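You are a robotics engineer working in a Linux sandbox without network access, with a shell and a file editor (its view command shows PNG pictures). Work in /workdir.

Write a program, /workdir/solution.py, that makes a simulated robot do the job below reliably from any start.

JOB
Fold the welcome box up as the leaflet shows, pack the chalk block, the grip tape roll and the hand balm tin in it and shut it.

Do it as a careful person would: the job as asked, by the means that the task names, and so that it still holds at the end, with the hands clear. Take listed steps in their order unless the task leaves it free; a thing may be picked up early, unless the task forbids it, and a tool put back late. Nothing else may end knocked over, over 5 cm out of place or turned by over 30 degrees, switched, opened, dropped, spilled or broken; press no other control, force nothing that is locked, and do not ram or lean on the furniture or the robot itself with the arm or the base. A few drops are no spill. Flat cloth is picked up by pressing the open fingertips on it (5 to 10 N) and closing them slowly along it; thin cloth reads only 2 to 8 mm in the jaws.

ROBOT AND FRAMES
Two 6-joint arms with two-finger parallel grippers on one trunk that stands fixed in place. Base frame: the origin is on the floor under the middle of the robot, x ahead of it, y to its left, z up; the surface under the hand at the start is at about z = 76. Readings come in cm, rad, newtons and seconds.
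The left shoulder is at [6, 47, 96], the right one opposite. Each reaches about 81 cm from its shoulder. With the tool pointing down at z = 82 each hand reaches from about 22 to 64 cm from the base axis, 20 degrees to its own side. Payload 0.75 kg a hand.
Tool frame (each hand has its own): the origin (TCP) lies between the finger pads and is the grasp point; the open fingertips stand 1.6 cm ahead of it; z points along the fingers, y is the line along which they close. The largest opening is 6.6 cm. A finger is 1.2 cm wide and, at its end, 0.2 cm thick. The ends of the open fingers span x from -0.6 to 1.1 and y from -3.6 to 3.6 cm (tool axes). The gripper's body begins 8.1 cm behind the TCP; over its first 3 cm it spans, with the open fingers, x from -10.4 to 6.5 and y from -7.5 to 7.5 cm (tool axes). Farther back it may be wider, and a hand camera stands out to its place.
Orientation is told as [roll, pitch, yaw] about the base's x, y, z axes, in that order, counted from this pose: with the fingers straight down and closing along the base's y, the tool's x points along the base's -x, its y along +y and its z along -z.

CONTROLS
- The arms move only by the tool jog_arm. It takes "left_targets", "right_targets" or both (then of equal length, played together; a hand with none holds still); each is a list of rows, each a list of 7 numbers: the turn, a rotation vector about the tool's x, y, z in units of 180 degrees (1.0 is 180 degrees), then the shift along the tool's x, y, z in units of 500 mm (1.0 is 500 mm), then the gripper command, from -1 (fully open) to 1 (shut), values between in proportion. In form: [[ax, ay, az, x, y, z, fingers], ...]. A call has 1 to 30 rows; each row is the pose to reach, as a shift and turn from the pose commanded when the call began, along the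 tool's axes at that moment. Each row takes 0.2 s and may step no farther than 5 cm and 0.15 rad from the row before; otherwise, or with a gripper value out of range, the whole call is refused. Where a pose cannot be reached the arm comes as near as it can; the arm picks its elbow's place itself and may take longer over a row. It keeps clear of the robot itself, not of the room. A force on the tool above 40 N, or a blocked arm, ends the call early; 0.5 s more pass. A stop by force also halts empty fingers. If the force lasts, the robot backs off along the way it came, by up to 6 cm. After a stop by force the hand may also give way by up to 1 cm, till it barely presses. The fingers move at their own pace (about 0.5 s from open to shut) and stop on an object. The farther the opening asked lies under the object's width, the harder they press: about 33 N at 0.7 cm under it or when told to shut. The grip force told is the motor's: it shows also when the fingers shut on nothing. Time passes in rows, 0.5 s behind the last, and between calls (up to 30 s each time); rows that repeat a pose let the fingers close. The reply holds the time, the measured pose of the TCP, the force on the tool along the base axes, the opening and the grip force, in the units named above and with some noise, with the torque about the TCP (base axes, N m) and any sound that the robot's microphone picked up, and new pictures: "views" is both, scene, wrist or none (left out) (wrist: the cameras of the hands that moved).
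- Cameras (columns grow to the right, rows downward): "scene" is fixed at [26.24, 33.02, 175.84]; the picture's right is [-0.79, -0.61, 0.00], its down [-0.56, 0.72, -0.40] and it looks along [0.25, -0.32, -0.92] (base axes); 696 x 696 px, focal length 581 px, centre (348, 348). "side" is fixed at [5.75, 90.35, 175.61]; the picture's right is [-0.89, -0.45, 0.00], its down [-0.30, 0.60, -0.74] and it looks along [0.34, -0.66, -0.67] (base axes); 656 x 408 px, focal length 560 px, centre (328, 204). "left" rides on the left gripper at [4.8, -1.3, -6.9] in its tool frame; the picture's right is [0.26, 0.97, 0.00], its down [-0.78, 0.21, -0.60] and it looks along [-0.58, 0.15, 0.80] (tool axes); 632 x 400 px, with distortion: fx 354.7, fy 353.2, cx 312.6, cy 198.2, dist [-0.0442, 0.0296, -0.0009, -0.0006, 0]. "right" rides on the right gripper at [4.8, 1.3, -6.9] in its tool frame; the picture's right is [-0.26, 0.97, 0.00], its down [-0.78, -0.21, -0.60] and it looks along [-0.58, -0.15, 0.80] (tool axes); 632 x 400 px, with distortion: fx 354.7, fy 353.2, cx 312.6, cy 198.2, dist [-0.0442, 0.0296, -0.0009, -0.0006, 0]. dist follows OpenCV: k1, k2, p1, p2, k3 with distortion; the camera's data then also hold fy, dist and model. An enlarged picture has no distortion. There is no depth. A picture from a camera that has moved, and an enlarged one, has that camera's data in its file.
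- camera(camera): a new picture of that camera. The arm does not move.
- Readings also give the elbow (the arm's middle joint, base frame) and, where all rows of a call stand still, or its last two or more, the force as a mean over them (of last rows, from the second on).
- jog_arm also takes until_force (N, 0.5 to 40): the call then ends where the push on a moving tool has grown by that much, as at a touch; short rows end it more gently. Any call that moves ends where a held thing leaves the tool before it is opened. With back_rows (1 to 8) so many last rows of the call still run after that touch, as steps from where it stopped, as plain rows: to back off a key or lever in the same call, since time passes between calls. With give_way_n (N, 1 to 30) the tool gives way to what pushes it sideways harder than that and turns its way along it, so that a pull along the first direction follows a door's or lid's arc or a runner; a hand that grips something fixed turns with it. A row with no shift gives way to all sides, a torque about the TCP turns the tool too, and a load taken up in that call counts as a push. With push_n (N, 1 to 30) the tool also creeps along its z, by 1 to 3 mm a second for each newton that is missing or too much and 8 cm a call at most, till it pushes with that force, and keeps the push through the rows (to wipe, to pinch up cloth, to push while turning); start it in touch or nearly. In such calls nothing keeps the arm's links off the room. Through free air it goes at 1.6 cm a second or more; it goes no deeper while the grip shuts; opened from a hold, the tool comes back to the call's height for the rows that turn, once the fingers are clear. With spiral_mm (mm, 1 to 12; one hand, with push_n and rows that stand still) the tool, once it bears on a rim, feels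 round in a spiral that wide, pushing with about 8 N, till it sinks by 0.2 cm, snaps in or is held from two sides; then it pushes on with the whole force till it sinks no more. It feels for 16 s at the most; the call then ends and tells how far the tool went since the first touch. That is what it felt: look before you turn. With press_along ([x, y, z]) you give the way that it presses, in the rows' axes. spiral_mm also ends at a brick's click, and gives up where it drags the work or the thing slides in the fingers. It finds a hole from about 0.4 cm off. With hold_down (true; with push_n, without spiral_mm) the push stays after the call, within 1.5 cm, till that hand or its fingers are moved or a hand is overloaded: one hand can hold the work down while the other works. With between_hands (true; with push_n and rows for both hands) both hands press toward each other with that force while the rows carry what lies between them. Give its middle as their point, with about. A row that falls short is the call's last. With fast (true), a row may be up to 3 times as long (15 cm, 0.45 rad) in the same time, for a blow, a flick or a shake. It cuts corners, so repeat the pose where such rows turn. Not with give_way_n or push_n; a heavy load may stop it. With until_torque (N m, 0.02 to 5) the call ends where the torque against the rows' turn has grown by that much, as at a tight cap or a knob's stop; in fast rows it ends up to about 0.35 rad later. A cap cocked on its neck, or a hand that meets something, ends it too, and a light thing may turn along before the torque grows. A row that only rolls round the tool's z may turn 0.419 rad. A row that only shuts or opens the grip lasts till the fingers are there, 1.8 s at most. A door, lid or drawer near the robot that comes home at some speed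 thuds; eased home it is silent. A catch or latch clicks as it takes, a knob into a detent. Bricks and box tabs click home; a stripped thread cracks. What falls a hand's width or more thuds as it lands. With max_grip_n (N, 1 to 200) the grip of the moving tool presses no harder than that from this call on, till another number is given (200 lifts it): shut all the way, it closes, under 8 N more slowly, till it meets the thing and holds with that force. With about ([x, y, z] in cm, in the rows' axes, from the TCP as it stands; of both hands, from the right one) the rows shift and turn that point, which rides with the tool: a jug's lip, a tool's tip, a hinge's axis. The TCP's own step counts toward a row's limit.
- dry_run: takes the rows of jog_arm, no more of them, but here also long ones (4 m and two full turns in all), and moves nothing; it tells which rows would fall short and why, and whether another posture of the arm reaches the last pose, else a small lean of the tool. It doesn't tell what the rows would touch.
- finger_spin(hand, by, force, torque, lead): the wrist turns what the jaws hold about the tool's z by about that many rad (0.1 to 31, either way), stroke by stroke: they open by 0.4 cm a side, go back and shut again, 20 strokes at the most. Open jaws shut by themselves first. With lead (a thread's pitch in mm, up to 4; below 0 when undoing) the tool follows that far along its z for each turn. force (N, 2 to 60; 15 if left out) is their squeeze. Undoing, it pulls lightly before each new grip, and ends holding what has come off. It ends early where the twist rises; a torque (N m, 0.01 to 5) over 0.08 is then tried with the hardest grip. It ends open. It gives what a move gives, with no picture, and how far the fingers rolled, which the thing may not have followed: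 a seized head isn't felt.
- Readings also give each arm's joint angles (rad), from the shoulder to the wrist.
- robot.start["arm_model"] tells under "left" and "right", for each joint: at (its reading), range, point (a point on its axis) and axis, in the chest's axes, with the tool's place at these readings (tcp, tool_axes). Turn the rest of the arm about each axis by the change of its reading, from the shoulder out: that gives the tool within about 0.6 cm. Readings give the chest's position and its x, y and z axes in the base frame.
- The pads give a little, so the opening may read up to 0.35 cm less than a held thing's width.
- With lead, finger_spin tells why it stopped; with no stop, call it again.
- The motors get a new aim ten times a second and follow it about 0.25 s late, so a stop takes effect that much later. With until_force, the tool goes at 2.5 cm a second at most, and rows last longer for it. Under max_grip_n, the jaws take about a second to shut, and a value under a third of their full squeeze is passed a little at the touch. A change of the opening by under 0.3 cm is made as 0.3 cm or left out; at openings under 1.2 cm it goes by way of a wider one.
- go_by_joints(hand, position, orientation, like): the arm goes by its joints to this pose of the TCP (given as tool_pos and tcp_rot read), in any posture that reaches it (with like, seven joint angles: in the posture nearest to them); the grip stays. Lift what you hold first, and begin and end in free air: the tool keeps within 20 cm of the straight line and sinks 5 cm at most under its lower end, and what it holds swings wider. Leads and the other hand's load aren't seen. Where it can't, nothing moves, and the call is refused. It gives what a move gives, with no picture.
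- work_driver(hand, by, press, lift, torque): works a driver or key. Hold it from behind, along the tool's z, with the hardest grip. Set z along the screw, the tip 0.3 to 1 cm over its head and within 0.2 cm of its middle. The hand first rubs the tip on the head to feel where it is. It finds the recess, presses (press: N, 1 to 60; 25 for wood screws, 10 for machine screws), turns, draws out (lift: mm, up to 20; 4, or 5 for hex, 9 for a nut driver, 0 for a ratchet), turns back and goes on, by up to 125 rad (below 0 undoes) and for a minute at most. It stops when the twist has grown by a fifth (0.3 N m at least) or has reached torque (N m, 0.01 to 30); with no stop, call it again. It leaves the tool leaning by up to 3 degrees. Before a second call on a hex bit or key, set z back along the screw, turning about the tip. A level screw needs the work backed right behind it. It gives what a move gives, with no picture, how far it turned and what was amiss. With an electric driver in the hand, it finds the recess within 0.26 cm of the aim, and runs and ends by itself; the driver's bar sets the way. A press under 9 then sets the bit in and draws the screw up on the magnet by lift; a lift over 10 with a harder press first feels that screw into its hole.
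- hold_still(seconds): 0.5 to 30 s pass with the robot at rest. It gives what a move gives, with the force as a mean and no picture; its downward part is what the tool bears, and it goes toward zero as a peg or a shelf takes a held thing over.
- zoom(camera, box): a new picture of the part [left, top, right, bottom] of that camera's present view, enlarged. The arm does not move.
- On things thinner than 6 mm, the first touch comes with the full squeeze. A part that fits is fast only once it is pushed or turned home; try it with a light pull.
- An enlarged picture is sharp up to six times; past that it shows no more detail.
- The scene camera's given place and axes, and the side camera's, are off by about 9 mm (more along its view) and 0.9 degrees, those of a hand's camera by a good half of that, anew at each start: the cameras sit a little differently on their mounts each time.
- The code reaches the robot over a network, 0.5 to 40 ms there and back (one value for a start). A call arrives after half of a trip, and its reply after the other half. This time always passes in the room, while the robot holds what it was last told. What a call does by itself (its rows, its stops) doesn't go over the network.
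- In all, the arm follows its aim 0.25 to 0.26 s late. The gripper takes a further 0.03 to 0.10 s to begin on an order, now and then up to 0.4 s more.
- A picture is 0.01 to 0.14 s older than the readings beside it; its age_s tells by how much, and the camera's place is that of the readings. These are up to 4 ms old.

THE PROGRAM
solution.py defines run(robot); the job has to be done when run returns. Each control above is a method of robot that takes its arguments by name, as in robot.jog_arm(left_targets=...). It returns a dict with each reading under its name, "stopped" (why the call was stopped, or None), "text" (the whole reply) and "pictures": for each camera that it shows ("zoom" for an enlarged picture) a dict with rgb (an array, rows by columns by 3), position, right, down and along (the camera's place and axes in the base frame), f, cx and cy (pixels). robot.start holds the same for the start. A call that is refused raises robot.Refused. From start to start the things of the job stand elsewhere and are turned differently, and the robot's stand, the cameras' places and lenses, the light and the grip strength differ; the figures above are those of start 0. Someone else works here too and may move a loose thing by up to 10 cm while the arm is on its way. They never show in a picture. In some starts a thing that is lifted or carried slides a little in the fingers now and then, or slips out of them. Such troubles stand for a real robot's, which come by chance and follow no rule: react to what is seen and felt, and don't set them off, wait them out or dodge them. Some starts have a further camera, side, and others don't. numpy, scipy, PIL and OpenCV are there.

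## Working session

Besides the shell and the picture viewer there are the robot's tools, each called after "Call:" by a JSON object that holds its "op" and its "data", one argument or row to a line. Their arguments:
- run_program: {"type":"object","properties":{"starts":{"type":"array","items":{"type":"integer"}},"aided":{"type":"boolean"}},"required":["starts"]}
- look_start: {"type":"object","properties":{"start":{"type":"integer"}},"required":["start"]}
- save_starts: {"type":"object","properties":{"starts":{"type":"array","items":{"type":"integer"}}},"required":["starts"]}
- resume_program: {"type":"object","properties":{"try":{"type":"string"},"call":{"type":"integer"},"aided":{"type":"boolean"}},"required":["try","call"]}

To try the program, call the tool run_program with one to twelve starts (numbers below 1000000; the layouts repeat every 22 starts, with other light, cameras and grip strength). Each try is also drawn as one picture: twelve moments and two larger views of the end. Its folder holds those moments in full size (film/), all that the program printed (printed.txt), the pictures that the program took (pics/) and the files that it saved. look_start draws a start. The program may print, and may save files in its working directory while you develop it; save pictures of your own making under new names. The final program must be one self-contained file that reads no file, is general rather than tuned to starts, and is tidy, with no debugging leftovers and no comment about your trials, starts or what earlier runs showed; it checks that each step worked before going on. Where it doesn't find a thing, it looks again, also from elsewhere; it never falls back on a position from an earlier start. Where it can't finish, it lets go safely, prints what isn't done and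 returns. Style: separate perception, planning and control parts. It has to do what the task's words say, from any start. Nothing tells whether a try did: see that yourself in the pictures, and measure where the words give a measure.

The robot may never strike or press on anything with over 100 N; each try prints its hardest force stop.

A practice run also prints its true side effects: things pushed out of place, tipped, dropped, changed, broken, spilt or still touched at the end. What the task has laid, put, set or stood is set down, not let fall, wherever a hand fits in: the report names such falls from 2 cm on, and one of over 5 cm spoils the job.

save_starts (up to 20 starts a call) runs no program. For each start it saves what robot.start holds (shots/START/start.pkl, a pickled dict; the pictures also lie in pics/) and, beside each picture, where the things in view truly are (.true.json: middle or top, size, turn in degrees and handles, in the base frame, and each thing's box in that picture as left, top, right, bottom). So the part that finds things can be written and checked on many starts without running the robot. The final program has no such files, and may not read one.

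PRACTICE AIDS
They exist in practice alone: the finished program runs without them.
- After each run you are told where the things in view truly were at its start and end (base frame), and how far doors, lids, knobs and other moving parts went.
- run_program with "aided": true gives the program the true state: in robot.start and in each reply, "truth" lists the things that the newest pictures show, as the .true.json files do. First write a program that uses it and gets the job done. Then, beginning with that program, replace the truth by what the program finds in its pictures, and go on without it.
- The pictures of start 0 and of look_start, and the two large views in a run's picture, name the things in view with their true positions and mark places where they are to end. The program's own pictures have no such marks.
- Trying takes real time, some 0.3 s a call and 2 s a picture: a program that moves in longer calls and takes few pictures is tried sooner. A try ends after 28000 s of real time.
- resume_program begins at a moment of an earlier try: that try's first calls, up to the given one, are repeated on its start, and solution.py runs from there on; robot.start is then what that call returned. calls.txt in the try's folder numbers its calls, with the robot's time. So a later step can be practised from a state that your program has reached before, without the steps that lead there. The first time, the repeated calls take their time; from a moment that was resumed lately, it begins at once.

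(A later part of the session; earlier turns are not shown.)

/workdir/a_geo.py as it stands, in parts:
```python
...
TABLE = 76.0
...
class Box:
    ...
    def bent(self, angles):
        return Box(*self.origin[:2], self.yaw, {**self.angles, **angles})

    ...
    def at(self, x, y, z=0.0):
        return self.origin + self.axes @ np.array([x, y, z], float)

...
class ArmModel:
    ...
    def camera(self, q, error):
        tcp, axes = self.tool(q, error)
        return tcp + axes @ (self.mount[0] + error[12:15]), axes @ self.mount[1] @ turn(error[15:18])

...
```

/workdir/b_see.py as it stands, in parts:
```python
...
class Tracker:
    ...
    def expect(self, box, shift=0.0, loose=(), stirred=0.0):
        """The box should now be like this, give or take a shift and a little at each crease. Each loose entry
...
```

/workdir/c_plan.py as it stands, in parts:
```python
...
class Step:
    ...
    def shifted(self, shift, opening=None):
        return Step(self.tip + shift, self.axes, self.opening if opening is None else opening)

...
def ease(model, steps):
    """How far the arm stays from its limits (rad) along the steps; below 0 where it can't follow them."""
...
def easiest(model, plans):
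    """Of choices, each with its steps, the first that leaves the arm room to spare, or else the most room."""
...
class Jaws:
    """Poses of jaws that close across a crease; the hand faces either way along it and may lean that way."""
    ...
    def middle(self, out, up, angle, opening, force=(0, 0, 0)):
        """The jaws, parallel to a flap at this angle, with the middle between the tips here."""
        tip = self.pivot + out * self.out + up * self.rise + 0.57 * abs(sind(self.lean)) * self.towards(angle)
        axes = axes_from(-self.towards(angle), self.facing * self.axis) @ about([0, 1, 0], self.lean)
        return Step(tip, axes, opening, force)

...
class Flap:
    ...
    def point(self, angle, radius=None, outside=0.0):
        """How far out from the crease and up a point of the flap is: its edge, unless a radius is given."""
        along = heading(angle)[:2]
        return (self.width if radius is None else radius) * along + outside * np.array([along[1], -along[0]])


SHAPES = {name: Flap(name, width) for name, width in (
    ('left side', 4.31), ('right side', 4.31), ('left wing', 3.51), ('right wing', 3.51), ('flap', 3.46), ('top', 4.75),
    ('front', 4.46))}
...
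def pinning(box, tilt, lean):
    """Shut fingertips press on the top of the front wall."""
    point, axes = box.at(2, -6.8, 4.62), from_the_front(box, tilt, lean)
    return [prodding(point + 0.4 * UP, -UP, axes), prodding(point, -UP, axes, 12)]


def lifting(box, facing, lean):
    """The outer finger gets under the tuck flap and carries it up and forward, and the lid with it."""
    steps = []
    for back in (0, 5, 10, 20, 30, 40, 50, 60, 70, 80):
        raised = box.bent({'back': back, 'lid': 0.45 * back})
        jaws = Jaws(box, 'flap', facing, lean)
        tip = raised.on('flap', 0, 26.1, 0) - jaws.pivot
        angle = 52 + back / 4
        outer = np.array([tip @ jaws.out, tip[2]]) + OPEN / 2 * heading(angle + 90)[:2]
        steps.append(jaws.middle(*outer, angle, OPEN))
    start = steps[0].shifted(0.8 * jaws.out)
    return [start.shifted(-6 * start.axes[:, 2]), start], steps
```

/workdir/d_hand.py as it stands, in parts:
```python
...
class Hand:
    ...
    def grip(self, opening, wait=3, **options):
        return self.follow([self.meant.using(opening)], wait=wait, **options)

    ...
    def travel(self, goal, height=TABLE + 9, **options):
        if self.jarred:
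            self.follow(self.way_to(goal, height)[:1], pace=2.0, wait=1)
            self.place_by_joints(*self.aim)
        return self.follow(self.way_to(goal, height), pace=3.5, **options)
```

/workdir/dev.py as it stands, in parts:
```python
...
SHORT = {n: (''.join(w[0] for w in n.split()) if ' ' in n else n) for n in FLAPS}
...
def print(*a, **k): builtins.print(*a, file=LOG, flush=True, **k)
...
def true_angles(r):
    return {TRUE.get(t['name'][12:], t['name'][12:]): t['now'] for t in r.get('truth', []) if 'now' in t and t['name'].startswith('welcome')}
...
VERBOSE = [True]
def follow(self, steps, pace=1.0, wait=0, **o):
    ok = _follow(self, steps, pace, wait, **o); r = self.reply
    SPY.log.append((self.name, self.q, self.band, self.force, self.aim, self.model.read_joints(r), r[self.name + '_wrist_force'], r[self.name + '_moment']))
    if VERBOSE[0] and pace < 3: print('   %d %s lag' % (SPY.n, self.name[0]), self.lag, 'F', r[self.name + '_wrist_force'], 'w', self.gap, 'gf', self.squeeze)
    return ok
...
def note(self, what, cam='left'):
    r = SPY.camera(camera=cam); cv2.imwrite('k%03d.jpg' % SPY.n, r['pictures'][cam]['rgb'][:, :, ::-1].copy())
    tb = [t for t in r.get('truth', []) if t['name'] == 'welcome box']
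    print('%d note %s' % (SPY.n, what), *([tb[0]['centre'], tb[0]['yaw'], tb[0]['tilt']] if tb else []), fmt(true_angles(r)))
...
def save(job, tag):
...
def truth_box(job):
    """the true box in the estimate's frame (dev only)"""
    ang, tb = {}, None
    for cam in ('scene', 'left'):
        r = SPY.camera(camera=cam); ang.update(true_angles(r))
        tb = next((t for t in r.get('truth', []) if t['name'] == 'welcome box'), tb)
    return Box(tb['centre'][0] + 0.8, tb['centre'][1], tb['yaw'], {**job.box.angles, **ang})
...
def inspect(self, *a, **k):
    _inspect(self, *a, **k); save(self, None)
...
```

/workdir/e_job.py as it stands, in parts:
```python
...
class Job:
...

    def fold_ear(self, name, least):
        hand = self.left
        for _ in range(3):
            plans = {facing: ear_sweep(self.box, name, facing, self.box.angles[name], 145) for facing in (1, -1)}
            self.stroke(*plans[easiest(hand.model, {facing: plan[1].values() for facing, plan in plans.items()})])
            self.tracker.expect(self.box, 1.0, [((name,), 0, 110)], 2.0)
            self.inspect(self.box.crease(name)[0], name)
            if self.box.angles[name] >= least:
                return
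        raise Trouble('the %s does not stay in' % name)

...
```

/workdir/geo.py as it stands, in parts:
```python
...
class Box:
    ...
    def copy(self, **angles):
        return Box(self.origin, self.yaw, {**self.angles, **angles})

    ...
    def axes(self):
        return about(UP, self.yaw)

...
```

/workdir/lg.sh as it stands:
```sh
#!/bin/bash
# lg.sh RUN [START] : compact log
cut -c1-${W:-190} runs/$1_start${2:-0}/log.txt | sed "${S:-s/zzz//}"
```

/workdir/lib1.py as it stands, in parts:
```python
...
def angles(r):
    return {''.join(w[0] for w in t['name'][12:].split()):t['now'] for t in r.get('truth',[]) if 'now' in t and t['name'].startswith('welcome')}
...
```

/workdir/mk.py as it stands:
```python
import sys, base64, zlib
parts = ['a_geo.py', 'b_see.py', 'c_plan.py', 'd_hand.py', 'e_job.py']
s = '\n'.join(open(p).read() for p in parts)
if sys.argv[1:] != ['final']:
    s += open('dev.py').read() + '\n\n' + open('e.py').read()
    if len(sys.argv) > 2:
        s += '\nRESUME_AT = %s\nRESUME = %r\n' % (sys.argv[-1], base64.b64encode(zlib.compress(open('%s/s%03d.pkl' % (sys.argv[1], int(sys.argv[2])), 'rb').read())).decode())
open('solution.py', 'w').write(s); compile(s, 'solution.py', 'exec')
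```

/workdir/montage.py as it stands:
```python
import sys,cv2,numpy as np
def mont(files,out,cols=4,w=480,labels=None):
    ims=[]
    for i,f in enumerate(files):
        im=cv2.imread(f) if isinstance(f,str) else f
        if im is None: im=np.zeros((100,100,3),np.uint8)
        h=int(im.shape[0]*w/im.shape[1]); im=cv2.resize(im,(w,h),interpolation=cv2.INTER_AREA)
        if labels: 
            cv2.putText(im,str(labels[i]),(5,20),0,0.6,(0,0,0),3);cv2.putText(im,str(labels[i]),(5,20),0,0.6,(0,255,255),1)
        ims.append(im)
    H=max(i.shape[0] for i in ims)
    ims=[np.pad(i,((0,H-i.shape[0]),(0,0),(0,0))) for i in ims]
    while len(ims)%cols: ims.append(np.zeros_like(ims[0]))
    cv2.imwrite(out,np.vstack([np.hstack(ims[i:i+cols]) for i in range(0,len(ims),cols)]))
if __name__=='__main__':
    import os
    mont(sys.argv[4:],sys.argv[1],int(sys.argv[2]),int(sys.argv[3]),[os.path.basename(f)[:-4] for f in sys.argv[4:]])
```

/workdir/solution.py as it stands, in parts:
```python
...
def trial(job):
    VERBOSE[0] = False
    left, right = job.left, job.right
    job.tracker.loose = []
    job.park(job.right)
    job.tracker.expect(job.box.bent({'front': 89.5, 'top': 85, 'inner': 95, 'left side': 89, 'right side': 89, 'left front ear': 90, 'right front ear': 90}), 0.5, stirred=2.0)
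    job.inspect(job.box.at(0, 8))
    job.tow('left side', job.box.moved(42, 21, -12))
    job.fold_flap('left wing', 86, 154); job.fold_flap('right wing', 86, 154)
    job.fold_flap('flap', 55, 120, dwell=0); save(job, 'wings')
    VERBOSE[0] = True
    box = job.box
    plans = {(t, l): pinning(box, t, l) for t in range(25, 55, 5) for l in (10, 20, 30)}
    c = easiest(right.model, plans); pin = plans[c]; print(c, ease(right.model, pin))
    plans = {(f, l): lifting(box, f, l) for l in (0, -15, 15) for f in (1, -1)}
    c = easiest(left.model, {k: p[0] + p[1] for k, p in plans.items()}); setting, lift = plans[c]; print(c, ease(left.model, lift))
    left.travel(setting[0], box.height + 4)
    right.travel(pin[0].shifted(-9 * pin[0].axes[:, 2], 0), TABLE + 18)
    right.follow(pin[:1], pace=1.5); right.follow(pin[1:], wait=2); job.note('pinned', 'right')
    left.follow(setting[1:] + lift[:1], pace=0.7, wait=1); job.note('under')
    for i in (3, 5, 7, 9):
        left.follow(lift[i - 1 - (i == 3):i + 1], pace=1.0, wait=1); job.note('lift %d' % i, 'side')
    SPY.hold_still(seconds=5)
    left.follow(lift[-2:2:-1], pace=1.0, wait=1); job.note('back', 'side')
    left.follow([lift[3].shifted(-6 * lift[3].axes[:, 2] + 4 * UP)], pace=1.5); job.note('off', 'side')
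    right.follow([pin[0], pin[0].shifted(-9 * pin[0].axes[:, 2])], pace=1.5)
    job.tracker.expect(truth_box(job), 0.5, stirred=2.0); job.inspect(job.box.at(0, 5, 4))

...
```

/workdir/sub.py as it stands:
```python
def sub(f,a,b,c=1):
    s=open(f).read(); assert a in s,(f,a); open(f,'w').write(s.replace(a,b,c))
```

```bash
cd /workdir && W=260 S='s/[rl][bf]e=[0-9?]* *//g;s/\(front\|[lr]s\)=[0-9?]* *//g;s/top=8[3-7]?* *//;s/inner=9[3-6]?* *//' ./lg.sh 057
```

```text
resume off [0.19 0.18 0.  ] 0 {'front': 44, 'top': 7, 'inner': 95, 'left side': 7, 'left front ear': 12, 'right front ear': 21}
370 t915 see left ok [203 204] [40.4 22.1  5.3] | true [39.7, 22.2] 5.0  top=84 inner=95 
378 t933 see left ok [156 156] [ 41.9  21.1 -11.6] | true [41.2, 21.2] -11.0  top=84 inner=95 
383 note bent to 57 [42.0, 20.9, 76.2] -12.0 0 lw=60 
388 t962 see left ok [206 209] [ 43.   20.7 -12.3] lw=28 | true [42.2, 20.8] -12.0  lw=27 top=84
394 note bent to 154 [42.9, 20.5, 76.2] -13.0 0 lw=126 
396 note dwelt [42.9, 20.5, 76.2] -13.0 0 lw=125 
401 t1001 see left ok [193 206] [ 44.4  19.8 -16.9] lw=77 | true [43.5, 19.9] -17.0  lw=77 top=84
407 note bent to 154 [43.5, 19.9, 76.2] -17.0 0 lw=158 
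409 note dwelt [43.5, 19.9, 76.2] -17.0 0 lw=158 
414 t1037 see left ok [248 250] [ 44.6  19.5 -18.4] lw=94 | true [43.8, 19.6] -18.0  lw=94 top=84 
419 note bent to 57 [43.9, 19.7, 76.2] -20.0 0 rw=3 lw=94 
424 t1069 see left ok [88 88] [ 43.7  19.8 -18.4] lw=94 rw=3 | true [42.8, 19.9] -18.0  rw=4 lw=94 top=84 inner=95
429 note bent to 57 [41.9, 20.2, 76.2] -18.0 0 rw=60 lw=94 
434 t1100 see left ok [87 87] [ 42.7  20.1 -18.5] lw=94 rw=19? | true [41.9, 20.2] -18.0  rw=21 lw=94 top=84 inner=95
436 t1104 see left ok [170 172] [ 42.7  20.1 -18.6] lw=95 rw=20 | true [41.9, 20.2] -18.0  rw=21 lw=94 top=84
439 t1112 see left ok [107 107] [ 42.7  20.1 -18.6] lw=95 rw=20 | true [41.9, 20.2] -18.0  rw=21 lw=94 top=84 inner=95
445 note bent to 99 [41.8, 20.2, 76.2] -18.0 0 rw=101 lw=94 
447 note dwelt [41.7, 20.3, 76.2] -18.0 0 rw=101 lw=94 
452 t1143 see left ok [80 81] [ 42.3  20.1 -17.2] lw=95 rw=50 | true [41.5, 20.2] -17.0  rw=49 lw=94 top=84 inner=95
458 note bent to 154 [41.5, 20.2, 76.2] -17.0 0 rw=165 lw=94 
460 note dwelt [41.5, 20.2, 76.2] -17.0 0 rw=165 lw=94 
465 t1179 see left ok [75 75] [ 42.2  19.9 -15.9] lw=95 rw=99 | true [41.4, 20.0] -16.0  rw=98 lw=94 top=84 inner=95
470 note bent to 57 [41.2, 19.2, 76.2] -16.0 0 flap=60 rw=98 lw=94 
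475 t1205 see left ok [104 104] [ 42.   18.9 -16.1] flap=23 lw=94 rw=99 | true [41.1, 19.0] -16.0  lw=94 flap=21 rw=98 top=84
477 t1209 see left ok [226 239] [ 42.   18.9 -16.1] flap=22 lw=94 rw=99 | true [41.1, 19.0] -16.0  flap=21 lw=94 rw=98 top=84
483 note bent to 120 [41.2, 19.0, 76.1] -16.0 0 flap=115 rw=98 lw=94 
488 t1232 see left ok [107 107] [ 41.9  18.5 -16.2] flap=62 lw=94 rw=99 | true [41.1, 18.6] -16.0  lw=94 flap=61 rw=98 top=84
== SAVED 488 wings
(40, 10) 0.31682277895683786
(-1, 0) 0.5404967130867799
   492 r lag [-0.13 -0.12 -0.1 ] F [-12.0, -19.2, 2.8] w 0.0 gf 23.1
   493 r lag [-0.11 -0.18 -0.19] F [-10.3, -16.7, 23.3] w 0.0 gf 22.9
494 note pinned [41.1, 18.6, 76.2] -16.0 0 flap=61 rw=98 lw=94 
   495 l lag [-0.09  0.09 -0.16] F [14.2, 2.7, -6.9] w 6.59 gf 0.1
496 note under [41.1, 18.6, 76.2] -16.0 0 flap=61 rw=98 lw=94 
   497 l lag [-0.05  0.27 -0.26] F [14.0, 1.8, -6.0] w 6.59 gf 0.1
498 note lift 3 [41.1, 18.6, 76.3] -16.0 2 flap=67 lid=13 rw=98 lw=94 
   499 l lag [ 0.1   0.19 -0.02] F [0.3, 0.3, -7.6] w 6.59 gf 0.1
500 note lift 5 [41.1, 18.6, 76.2] -16.0 0 back=-2 lid=3
   501 l lag [0.11 0.09 0.04] F [1.8, 0.3, -5.2] w 6.59 gf 0.0
502 note lift 7 [41.1, 18.6, 76.2] -16.0 0 back=-2 rw=98
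   503 l lag [0.05 0.11 0.04] F [-11.2, 8.7, -0.4] w 6.59 gf 0.1
504 note lift 9 [41.1, 18.6, 76.2] -16.0 0 back=-2 lid=3
   507 l lag [0.06 0.09 0.06] F [-11.0, -0.9, 1.9] w 6.59 gf 0.0
508 note back [41.2, 18.7, 76.2] -16.0 0 flap=62 lid=3 rw=98 lw=94
   509 l lag [ 0.1   0.09 -0.01] F [1.1, -0.9, -7.2] w 6.59 gf 0.0
510 note off [41.2, 18.7, 76.2] -16.0 0 back=-2 flap=62
   511 r lag [-0.01  0.07  0.31] F [8.7, 15.0, -3.6] w 0.0 gf 23.6
515 t1287 see left ok [194 198] [ 41.9  18.6 -16.1] lid=3 flap=62 lw=94 rw=99 | true [41.2, 18.7] -16.0  top=85 inner=94 back=-2 lw=94 lid=3
```

```bash
cd /workdir && R=runs/057_start0; python3 montage.py v/a.jpg 2 780 $R/k494.jpg $R/k496.jpg $R/k498.jpg $R/k500.jpg
```

```text
(no output)
```

View /workdir/v/a.jpg

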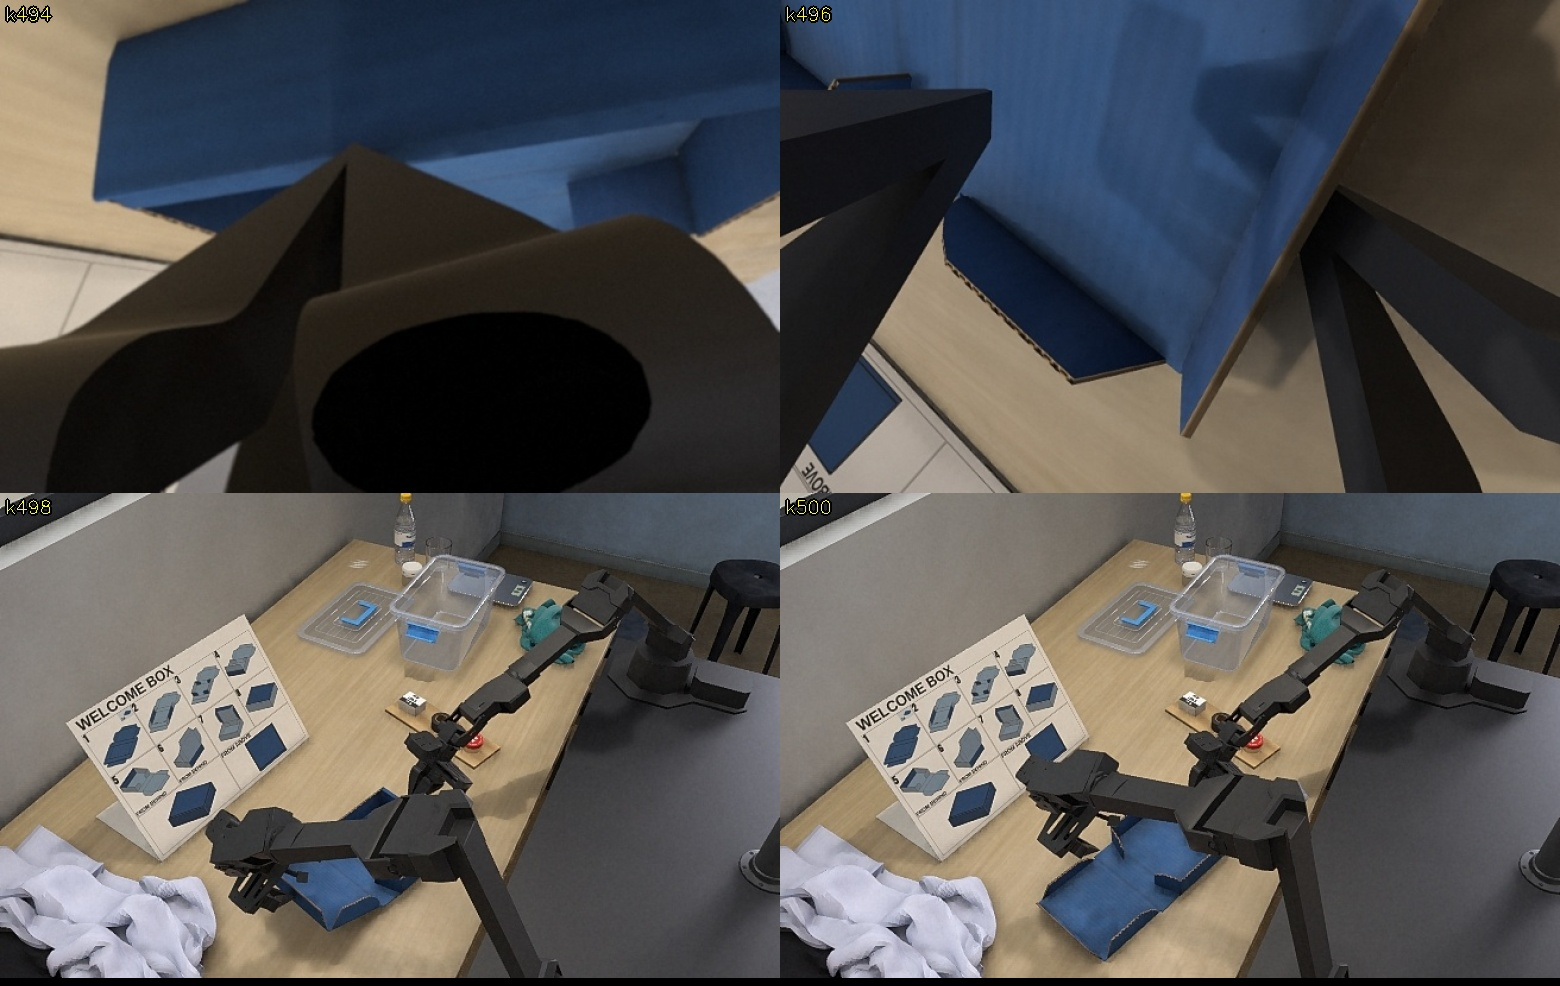

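```bash
cd /workdir
python3 - <<'E'
s=open('c_plan.py').read()
i=s.index('def lifting(')
s=s[:i]+'''def lifting(box, facing, lean):
    """The jaws shut on the tuck flap and carry it up and forward, and the lid and the back wall with it."""
    def holding(raised, angle, opening):
        return Jaws(raised, 'flap', facing, facing * lean, -4.0).middle(*SHAPES['flap'].point(angle, 1.0), angle, opening)

    around = holding(box, box.angles['flap'], 2.2)
    steps = [holding(box.bent({'back': 0.56 * share * 108, 'lid': 0.44 * share * 108}), box.angles['flap'] - 15 * share, 0)
             for share in np.linspace(0, 1, 13)]
    return [around.shifted(-5 * around.axes[:, 2]), around], steps
'''
s=s.replace("box.at(2, -6.8, 4.62)","box.at(5, -6.8, 4.62)")
open('c_plan.py','w').write(s)
s=open('dev.py').read()
s+='''def multi(job, what, cams=('side', 'scene', 'left'), names=('back', 'lid', 'flap', 'left wing', 'right wing', 'top')):
    ang, tb = {}, None
    for cam in cams:
        r = SPY.camera(camera=cam); ang.update(true_angles(r))
        tb = next((t for t in r.get('truth', []) if t['name'] == 'welcome box'), tb)
        if cam == cams[0]: n = SPY.n; cv2.imwrite('k%03d.jpg' % n, r['pictures'][cam]['rgb'][:, :, ::-1].copy())
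    print('%d note %s' % (n, what), *([tb['centre'], tb['yaw'], tb['tilt']] if tb else []), ' '.join('%s=%.0f' % (SHORT[k], ang[k]) for k in names if k in ang))
Job.multi = multi
'''
open('dev.py','w').write(s)
E
cat > e.py <<'E'
def trial(job):
    left, right = job.left, job.right
    box = job.box
    plans = {(t, l): pinning(box, t, l) for t in range(25, 55, 5) for l in (10, 20, 30)}
    c = easiest(right.model, plans); pin = plans[c]; print(c, ease(right.model, pin))
    plans = {(f, l): lifting(box, f, l) for l in (25, 15) for f in (1, -1)}
    c = easiest(left.model, {k: p[0] + p[1] for k, p in plans.items()}); setting, lift = plans[c]; print(c, ease(left.model, lift))
    left.travel(setting[0], box.height + 4)
    right.travel(pin[0].shifted(-9 * pin[0].axes[:, 2], 0), TABLE + 18)
    right.follow(pin[:1], pace=1.5); right.follow(pin[1:], wait=2)
    left.follow(setting[1:], pace=1.0); left.follow(lift[:1], wait=4, max_grip_n=20); job.note('clamped')
    for i in (3, 6, 9, 12):
        left.follow(lift[i - 2:i + 1], pace=1.0, wait=1); job.multi('lift %d' % i)
    SPY.hold_still(seconds=8)
    left.follow(lift[-2:6:-1], pace=1.0, wait=1); job.multi('back')
    left.grip(3.0); left.follow([lift[7].shifted(-6 * lift[7].axes[:, 2], 3.0)], pace=1.5); job.multi('off')
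    right.follow([pin[0], pin[0].shifted(-9 * pin[0].axes[:, 2])], pace=1.5)
    job.tracker.expect(truth_box(job), 0.5, stirred=2.0); job.inspect(job.box.at(0, 5, 4))
E
python3 mk.py runs/057_start0 488
```

```text
(no output)
```

Call:
{"op": "resume_program", "data": {
  "try": "057_start0",
  "call": 488,
  "aided": true
}}

```text
start 0: the program ran to its end; ended at 1291 s after 41 calls; force stops 0; side effects: none; picture: runs/058_start0/film.png
truly, at the start (base frame, cm): welcome box middle [43.4, 12.1, 76.1], turned -54.0 degrees; chalk block middle [54.4, -19.2, 78.3], turned 165.0 degrees; welcome box inside top [43.6, 12.2, 76.3], turned -54.0 degrees; grip tape roll middle [45.9, -16.3, 78.1], turned 161.0 degrees; hand balm tin middle [37.3, -13.4, 78.1], turned 161.0 degrees; welcome box left front ear middle [29.4, 15.1, 76.1], turned to -0.0 degrees (shut 90.0, open 0.0); welcome box inner wall middle [31.9, 3.6, 76.1], turned to 0.0 degrees (shut 90.0, open 0.0); welcome box wall top middle [33.9, 5.1, 76.1], turned to 0.0 degrees (shut 90.0, open 0.0); goods board middle [45.9, -16.3, 76.4], turned 161.0 degrees; welcome box front wall middle [35.9, 6.6, 76.1], turned to -0.0 degrees (shut 90.0, open 0.0); welcome box right front ear middle [42.1, -2.3, 76.1], turned to -0.0 degrees (shut 90.0, open 0.0); welcome box left side middle [37.0, 20.8, 76.1], turned to 0.0 degrees (shut 90.0, open 0.0); table box left latch middle [58.7, -32.7, 87.9], turned to 148.0 degrees (shut 0.0, open 150.0); welcome box right side middle [49.8, 3.4, 76.1], turned to -0.0 degrees (shut 90.0, open 0.0); welcome box left back ear middle [44.5, 26.3, 76.1], turned to 0.0 degrees (shut 90.0, open 0.0); welcome box back wall middle [51.0, 17.6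, 76.1], turned to -0.0 degrees (shut 90.0, open 0.0)
truly, at the end (base frame, cm): welcome box middle [41.1, 18.9, 76.2], turned -14.0 degrees; chalk block middle [54.4, -19.2, 78.3], turned 165.0 degrees; welcome box inside top [41.2, 19.0, 76.3], turned -14.0 degrees; grip tape roll middle [45.9, -16.3, 78.1], turned 161.0 degrees; hand balm tin middle [37.3, -13.4, 78.1], turned 161.0 degrees; welcome box wall top middle [39.4, 12.2, 80.5], turned to 84.8 degrees (shut 90.0, open 0.0); welcome box front wall middle [39.4, 11.9, 78.3], turned to 89.3 degrees (shut 90.0, open 0.0); welcome box inner wall middle [39.5, 12.6, 78.4], turned to 94.2 degrees (shut 90.0, open 0.0); welcome box left front ear middle [33.7, 13.7, 78.4], turned to 89.5 degrees (shut 90.0, open 0.0); welcome box left lid wing middle [36.9, 35.4, 82.3], turned to 93.6 degrees (shut 90.0, open 0.0); welcome box left side middle [32.7, 21.0, 78.3], turned to 88.9 degrees (shut 90.0, open 0.0); welcome box lid flap middle [46.0, 38.6, 87.5], turned to 52.6 degrees (shut 90.0, open 0.0); welcome box left back ear middle [36.8, 27.7, 78.4], turned to 72.3 degrees (shut 90.0, open 0.0); welcome box right side middle [49.5, 16.8, 78.3], turned to 88.9 degrees (shut 90.0, open 0.0); welcome box lid middle [45.0, 34.4, 81.0], turned to 47.4 degrees (shut 90.0, open 0.0); welcome box right back ear middle [49.1, 24.7, 78.4], turned to 72.1 degrees (shut 90.0, open 0.0)
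truly, parts that move: welcome box left front ear turns from 90 (shut) to 0 (open) degrees: -0 at the start, -0 to 89.5 on the way, 89.5 at the end; welcome box inner wall turns from 90 (shut) to 0 (open) degrees: 0 at the start, 0 to 95.3 on the way, 94.2 at the end; welcome box wall top turns from 90 (shut) to 0 (open) degrees: 0 at the start, 0 to 84.8 on the way, 84.8 at the end; welcome box front wall turns from 90 (shut) to 0 (open) degrees: -0 at the start, -0 to 90.6 on the way, 89.3 at the end; welcome box right front ear turns from 90 (shut) to 0 (open) degrees: -0 at the start, -0 to 89.5 on the way, 89.5 at the end; welcome box left side turns from 90 (shut) to 0 (open) degrees: 0 at the start, 0 to 89 on the way, 88.9 at the end; table box left latch turns from 0 (shut) to 150 (open) degrees: 148 at the start, 148 to 148 on the way, 148 at the end; welcome box right side turns from 90 (shut) to 0 (open) degrees: -0 at the start, -0 to 88.9 on the way, 88.9 at the end
```

```bash
cd /workdir && W=260 S='s/[rl][bf]e=[0-9?]* *//g;s/\(front\|[lr]s\)=[0-9?]* *//g;s/top=8[3-7]?* *//;s/inner=9[3-6]?* *//' ./lg.sh 058
```

```text
resume off [-0.01  0.1   0.  ] 0 {}
(50, 30) 0.29510914400357
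(-1, 25) 0.3608794931275354
   494 r lag [-0.17  0.08  0.09] F [-8.1, -14.9, 5.7] w 0.0 gf 23.1
   495 r lag [ 0.04 -0.07 -0.23] F [-4.9, -9.1, 24.9] w 0.0 gf 23.6
   496 l lag [0.13 0.13 0.07] F [-7.5, -1.1, 5.2] w 2.09 gf 0.1
   497 l lag [ 0.11 -0.    0.08] F [6.6, 0.2, -0.9] w 0.22 gf 20.5
498 note clamped [41.1, 18.7, 76.2] -16.0 0 flap=62 lw=94 rw=98 
   499 l lag [-0.07  0.2  -0.16] F [12.8, 2.3, -4.9] w 0.22 gf 20.5
500 note lift 3 [41.1, 18.7, 76.3] -16.0 1 back=12 lid=12 flap=61 lw=94 rw=98 
   503 l lag [ 0.01  0.14 -0.07] F [-8.4, 6.9, -1.3] w 0.22 gf 20.1
504 note lift 6 [41.1, 18.7, 76.5] -16.0 3 lid=41 flap=53 lw=94 rw=98 
   507 l lag [-0.01  0.15 -0.11] F [-5.5, 9.4, 0.1] w 0.22 gf 20.8
508 note lift 9 [41.2, 18.9, 76.9] -15.0 6 lid=68 flap=47 lw=94 rw=98 
   511 l lag [0.13 0.31 0.34] F [-3.6, 13.5, 5.4] w 0.22 gf 20.4
512 note lift 12 [41.3, 19.1, 77.6] -15.0 12 back=12 lid=91 flap=40 lw=94 rw=98 
   516 l lag [-0.08  0.1   0.02] F [9.5, -8.0, -2.3] w 0.22 gf 20.4
517 note back [40.8, 18.4, 77.0] -15.0 6 lid=56 flap=53 lw=94 rw=98 
   520 l lag [-0.08  0.12  0.03] F [1.3, -1.7, 1.0] w 2.99 gf 0.0
   521 l lag [ 0.    0.04 -0.02] F [1.8, 0.4, -7.6] w 2.99 gf 0.0
522 note off [40.8, 18.3, 76.2] -16.0 0 back=-1 lid=48 flap=53 lw=94 
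   525 r lag [0.03 0.13 0.27] F [6.3, 15.0, -6.2] w 0.0 gf 22.9
529 t1291 see left ok [164 166] [ 41.9  18.8 -14.2] top=82? lid=47 flap=53 lw=94 rw=98 | true [41.1, 18.9] -14.0  inner=94 lw=94 flap=53 lid=47 
```

```bash
cd /workdir
python3 - <<'E'
from sub import sub
sub('c_plan.py','''holding(box.bent({'back': 0.56 * share * 108, 'lid': 0.44 * share * 108}), box.angles['flap'] - 15 * share, 0)''',
'''holding(box.bent({'back': 90 * share, 'lid': 18 * share}), box.angles['flap'] - 15 * share, 0)''')
sub('e_job.py','def fold_ear(self, name, least):','def fold_ear(self, name, least, top=145, dwell=0):')
sub('e_job.py','self.box.angles[name], 145) for','self.box.angles[name], top) for')
sub('e_job.py','''for facing, plan in plans.items()})])
            self.tracker.expect(self.box, 1.0, [((name,), 0, 110)], 2.0)''','''for facing, plan in plans.items()})], dwell=dwell)
            self.tracker.expect(self.box, 1.0, [((name,), 0, 110)], 2.0)''')
s=open('e.py').read()
s=s.replace("    box = job.box\n","""    VERBOSE[0] = False
    job.fold_ear('left back ear', 84, 150, 8); job.fold_ear('right back ear', 84, 150, 8); save(job, 'ears')
    VERBOSE[0] = True
    box = job.box
""").replace("job.multi('lift %d' % i)","job.multi('lift %d' % i, names=('back', 'lid', 'flap', 'left back ear', 'right back ear'))")
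open('e.py','w').write(s)
E
python3 mk.py runs/057_start0 488
```

```text
(no output)
```

Call:
{"op": "resume_program", "data": {
  "try": "057_start0",
  "call": 488,
  "aided": true
}}

```text
start 0: the program ran to its end; ended at 1361 s after 79 calls; force stops 0; side effects: none; picture: runs/059_start0/film.png
truly, at the start (base frame, cm): welcome box middle [43.4, 12.1, 76.1], turned -54.0 degrees; chalk block middle [54.4, -19.2, 78.3], turned 165.0 degrees; welcome box inside top [43.6, 12.2, 76.3], turned -54.0 degrees; grip tape roll middle [45.9, -16.3, 78.1], turned 161.0 degrees; hand balm tin middle [37.3, -13.4, 78.1], turned 161.0 degrees; welcome box left front ear middle [29.4, 15.1, 76.1], turned to -0.0 degrees (shut 90.0, open 0.0); welcome box inner wall middle [31.9, 3.6, 76.1], turned to 0.0 degrees (shut 90.0, open 0.0); welcome box wall top middle [33.9, 5.1, 76.1], turned to 0.0 degrees (shut 90.0, open 0.0); goods board middle [45.9, -16.3, 76.4], turned 161.0 degrees; welcome box front wall middle [35.9, 6.6, 76.1], turned to -0.0 degrees (shut 90.0, open 0.0); welcome box right front ear middle [42.1, -2.3, 76.1], turned to -0.0 degrees (shut 90.0, open 0.0); welcome box left side middle [37.0, 20.8, 76.1], turned to 0.0 degrees (shut 90.0, open 0.0); table box left latch middle [58.7, -32.7, 87.9], turned to 148.0 degrees (shut 0.0, open 150.0); welcome box right side middle [49.8, 3.4, 76.1], turned to -0.0 degrees (shut 90.0, open 0.0); welcome box left back ear middle [44.5, 26.3, 76.1], turned to 0.0 degrees (shut 90.0, open 0.0); welcome box back wall middle [51.0, 17.6, 76.1], turned to -0.0 degrees (shut 90.0, open 0.0)
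truly, at the end (base frame, cm): welcome box middle [41.6, 15.0, 76.1], turned -17.0 degrees; chalk block middle [54.4, -19.2, 78.3], turned 165.0 degrees; welcome box inside top [41.6, 15.1, 76.3], turned -17.0 degrees; grip tape roll middle [45.9, -16.3, 78.1], turned 161.0 degrees; hand balm tin middle [37.3, -13.4, 78.1], turned 161.0 degrees; welcome box wall top middle [39.6, 8.4, 80.5], turned to 84.7 degrees (shut 90.0, open 0.0); welcome box front wall middle [39.5, 8.1, 78.3], turned to 89.3 degrees (shut 90.0, open 0.0); welcome box inner wall middle [39.7, 8.8, 78.4], turned to 94.3 degrees (shut 90.0, open 0.0); welcome box left lid wing middle [37.9, 30.6, 85.3], turned to 93.9 degrees (shut 90.0, open 0.0); welcome box left front ear middle [33.9, 10.2, 78.4], turned to 89.5 degrees (shut 90.0, open 0.0); welcome box lid flap middle [47.2, 33.1, 90.5], turned to 54.4 degrees (shut 90.0, open 0.0); welcome box lid middle [46.0, 29.2, 84.0], turned to 4.2 degrees (shut 90.0, open 0.0); welcome box right side middle [49.9, 12.4, 78.3], turned to 88.8 degrees (shut 90.0, open 0.0); welcome box left back ear middle [37.7, 23.6, 78.3], turned to 84.8 degrees (shut 90.0, open 0.0); welcome box right lid wing middle [53.3, 25.9, 85.3], turned to 98.2 degrees (shut 90.0, open 0.0); welcome box left side middle [33.3, 17.5, 78.3], turned to 88.8 degrees (shut 90.0, open 0.0)
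truly, parts that move: welcome box left front ear turns from 90 (shut) to 0 (open) degrees: -0 at the start, -0 to 89.5 on the way, 89.5 at the end; welcome box inner wall turns from 90 (shut) to 0 (open) degrees: 0 at the start, 0 to 94.7 on the way, 94.3 at the end; welcome box wall top turns from 90 (shut) to 0 (open) degrees: 0 at the start, 0 to 84.7 on the way, 84.7 at the end; welcome box front wall turns from 90 (shut) to 0 (open) degrees: -0 at the start, -0 to 90.6 on the way, 89.3 at the end; welcome box right front ear turns from 90 (shut) to 0 (open) degrees: -0 at the start, -0 to -0 on the way, -0 at the end; welcome box left side turns from 90 (shut) to 0 (open) degrees: 0 at the start, 0 to 88.9 on the way, 88.8 at the end; table box left latch turns from 0 (shut) to 150 (open) degrees: 148 at the start, 148 to 148 on the way, 148 at the end; welcome box right side turns from 90 (shut) to 0 (open) degrees: -0 at the start, -0 to 88.9 on the way, 88.8 at the end
```

```bash
cd /workdir && W=260 S='s/[rl][f]e=[0-9?]* *//g;s/\(front\|[lr]s\)=[0-9?]* *//g;s/top=8[3-7]?* *//;s/inner=9[3-6]?* *//;s/[lr]w=9[0-9]* *//g' ./lg.sh 059
```

```text
resume off [-0.01  0.1   0.  ] 0 {}
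496 note bent to 150 [41.0, 18.3, 76.1] -20.0 0 lbe=141 rbe=71 
498 note dwelt [41.0, 18.3, 76.1] -19.0 0 lbe=142 rbe=71 
503 t1260 see left ok [329 333] [ 41.3  17.8 -20.4] top=81? flap=61 lbe=85 rbe=71 rw=100 | true [40.5, 17.9] -20.0  lbe=84 inner=95 rbe=71 flap=61
  >> 508 stopped in row 12 (left hand): the held thing left the tool; the commanded pose is now the measured one
509 note bent to 150 [41.4, 17.3, 76.1] -18.0 0 rbe=129 lbe=84 
515 t1280 see left ok [125 128] [ 41.8  15.8 -22.1] top=79? flap=60 lbe=85 rbe=78 | true [41.1, 16.0] -22.0  rbe=78 lbe=84 inner=95 
521 note bent to 150 [41.7, 15.2, 76.1] -17.0 0 rbe=143 lbe=84 
523 note dwelt [41.8, 15.2, 76.1] -17.0 0 rbe=143 lbe=84 
528 t1306 see left ok [131 132] [ 42.4  14.8 -18. ] top=78? flap=60 lbe=85 rbe=85 | true [41.6, 15.0] -18.0  rbe=85 lbe=84 inner=94 
== SAVED 528 ears
(30, 10) 0.3184337260444903
(-1, 25) 0.39616972585940036
   532 r lag [ 0.04 -0.22 -0.29] F [-13.2, -18.6, 1.2] w 0.0 gf 23.0
   533 r lag [ 0.08 -0.24 -0.33] F [3.7, 6.4, 25.2] w 0.0 gf 23.6
   534 l lag [ 0.37 -0.03  0.2 ] F [-2.5, 0.5, 5.4] w 2.3 gf 0.1
   535 l lag [ 0.31 -0.01  0.16] F [-4.6, -2.7, 4.0] w 0.22 gf 19.8
536 note clamped [41.6, 15.0, 76.1] -18.0 0 flap=60 rbe=85 
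   537 l lag [-0.09  0.09 -0.13] F [8.8, 0.6, -4.8] w 0.22 gf 19.8
538 note lift 3 [41.5, 14.9, 76.2] -17.0 1 back=14 lid=12 flap=56 rbe=85
   541 l lag [0.07 0.19 0.08] F [-6.8, 7.1, 0.9] w 0.22 gf 19.9
542 note lift 6 [41.6, 15.0, 76.2] -17.0 1 lid=14 flap=53 lbe=84 rbe=85
   545 l lag [0.11 0.15 0.17] F [-4.8, 11.2, 0.1] w 0.22 gf 19.8
546 note lift 9 [41.6, 15.0, 76.2] -17.0 0 back=67 lid=12 flap=50 lbe=88 rbe=88
   549 l lag [ 0.09 -0.03  0.19] F [-3.3, 12.8, 2.6] w 0.22 gf 19.7
550 note lift 12 [41.6, 15.0, 76.1] -17.0 0 back=91 lid=16 flap=47 rbe=90
   554 l lag [-0.    0.09  0.16] F [8.5, -7.5, -1.0] w 0.22 gf 19.7
555 note back [41.6, 15.0, 76.1] -17.0 0 back=55 lid=6 flap=53 
   558 l lag [0.02 0.11 0.18] F [1.0, -1.2, 1.1] w 3.02 gf 0.3
   559 l lag [-0.02 -0.07 -0.05] F [2.3, 0.2, -8.3] w 3.02 gf 0.0
560 note off [41.6, 15.0, 76.2] -17.0 0 back=46 lid=5 flap=54 
   563 r lag [ 0.1  -0.05  0.12] F [11.6, 15.8, -1.6] w 0.0 gf 22.6
567 t1361 see left ok [163 164] [ 42.3  14.9 -17.3] top=82? back=42 lid=4 flap=54 lbe=85 rbe=85 | true [41.6, 15.0] -17.0  inner=94 flap=54 lid=4 lbe=85 
```

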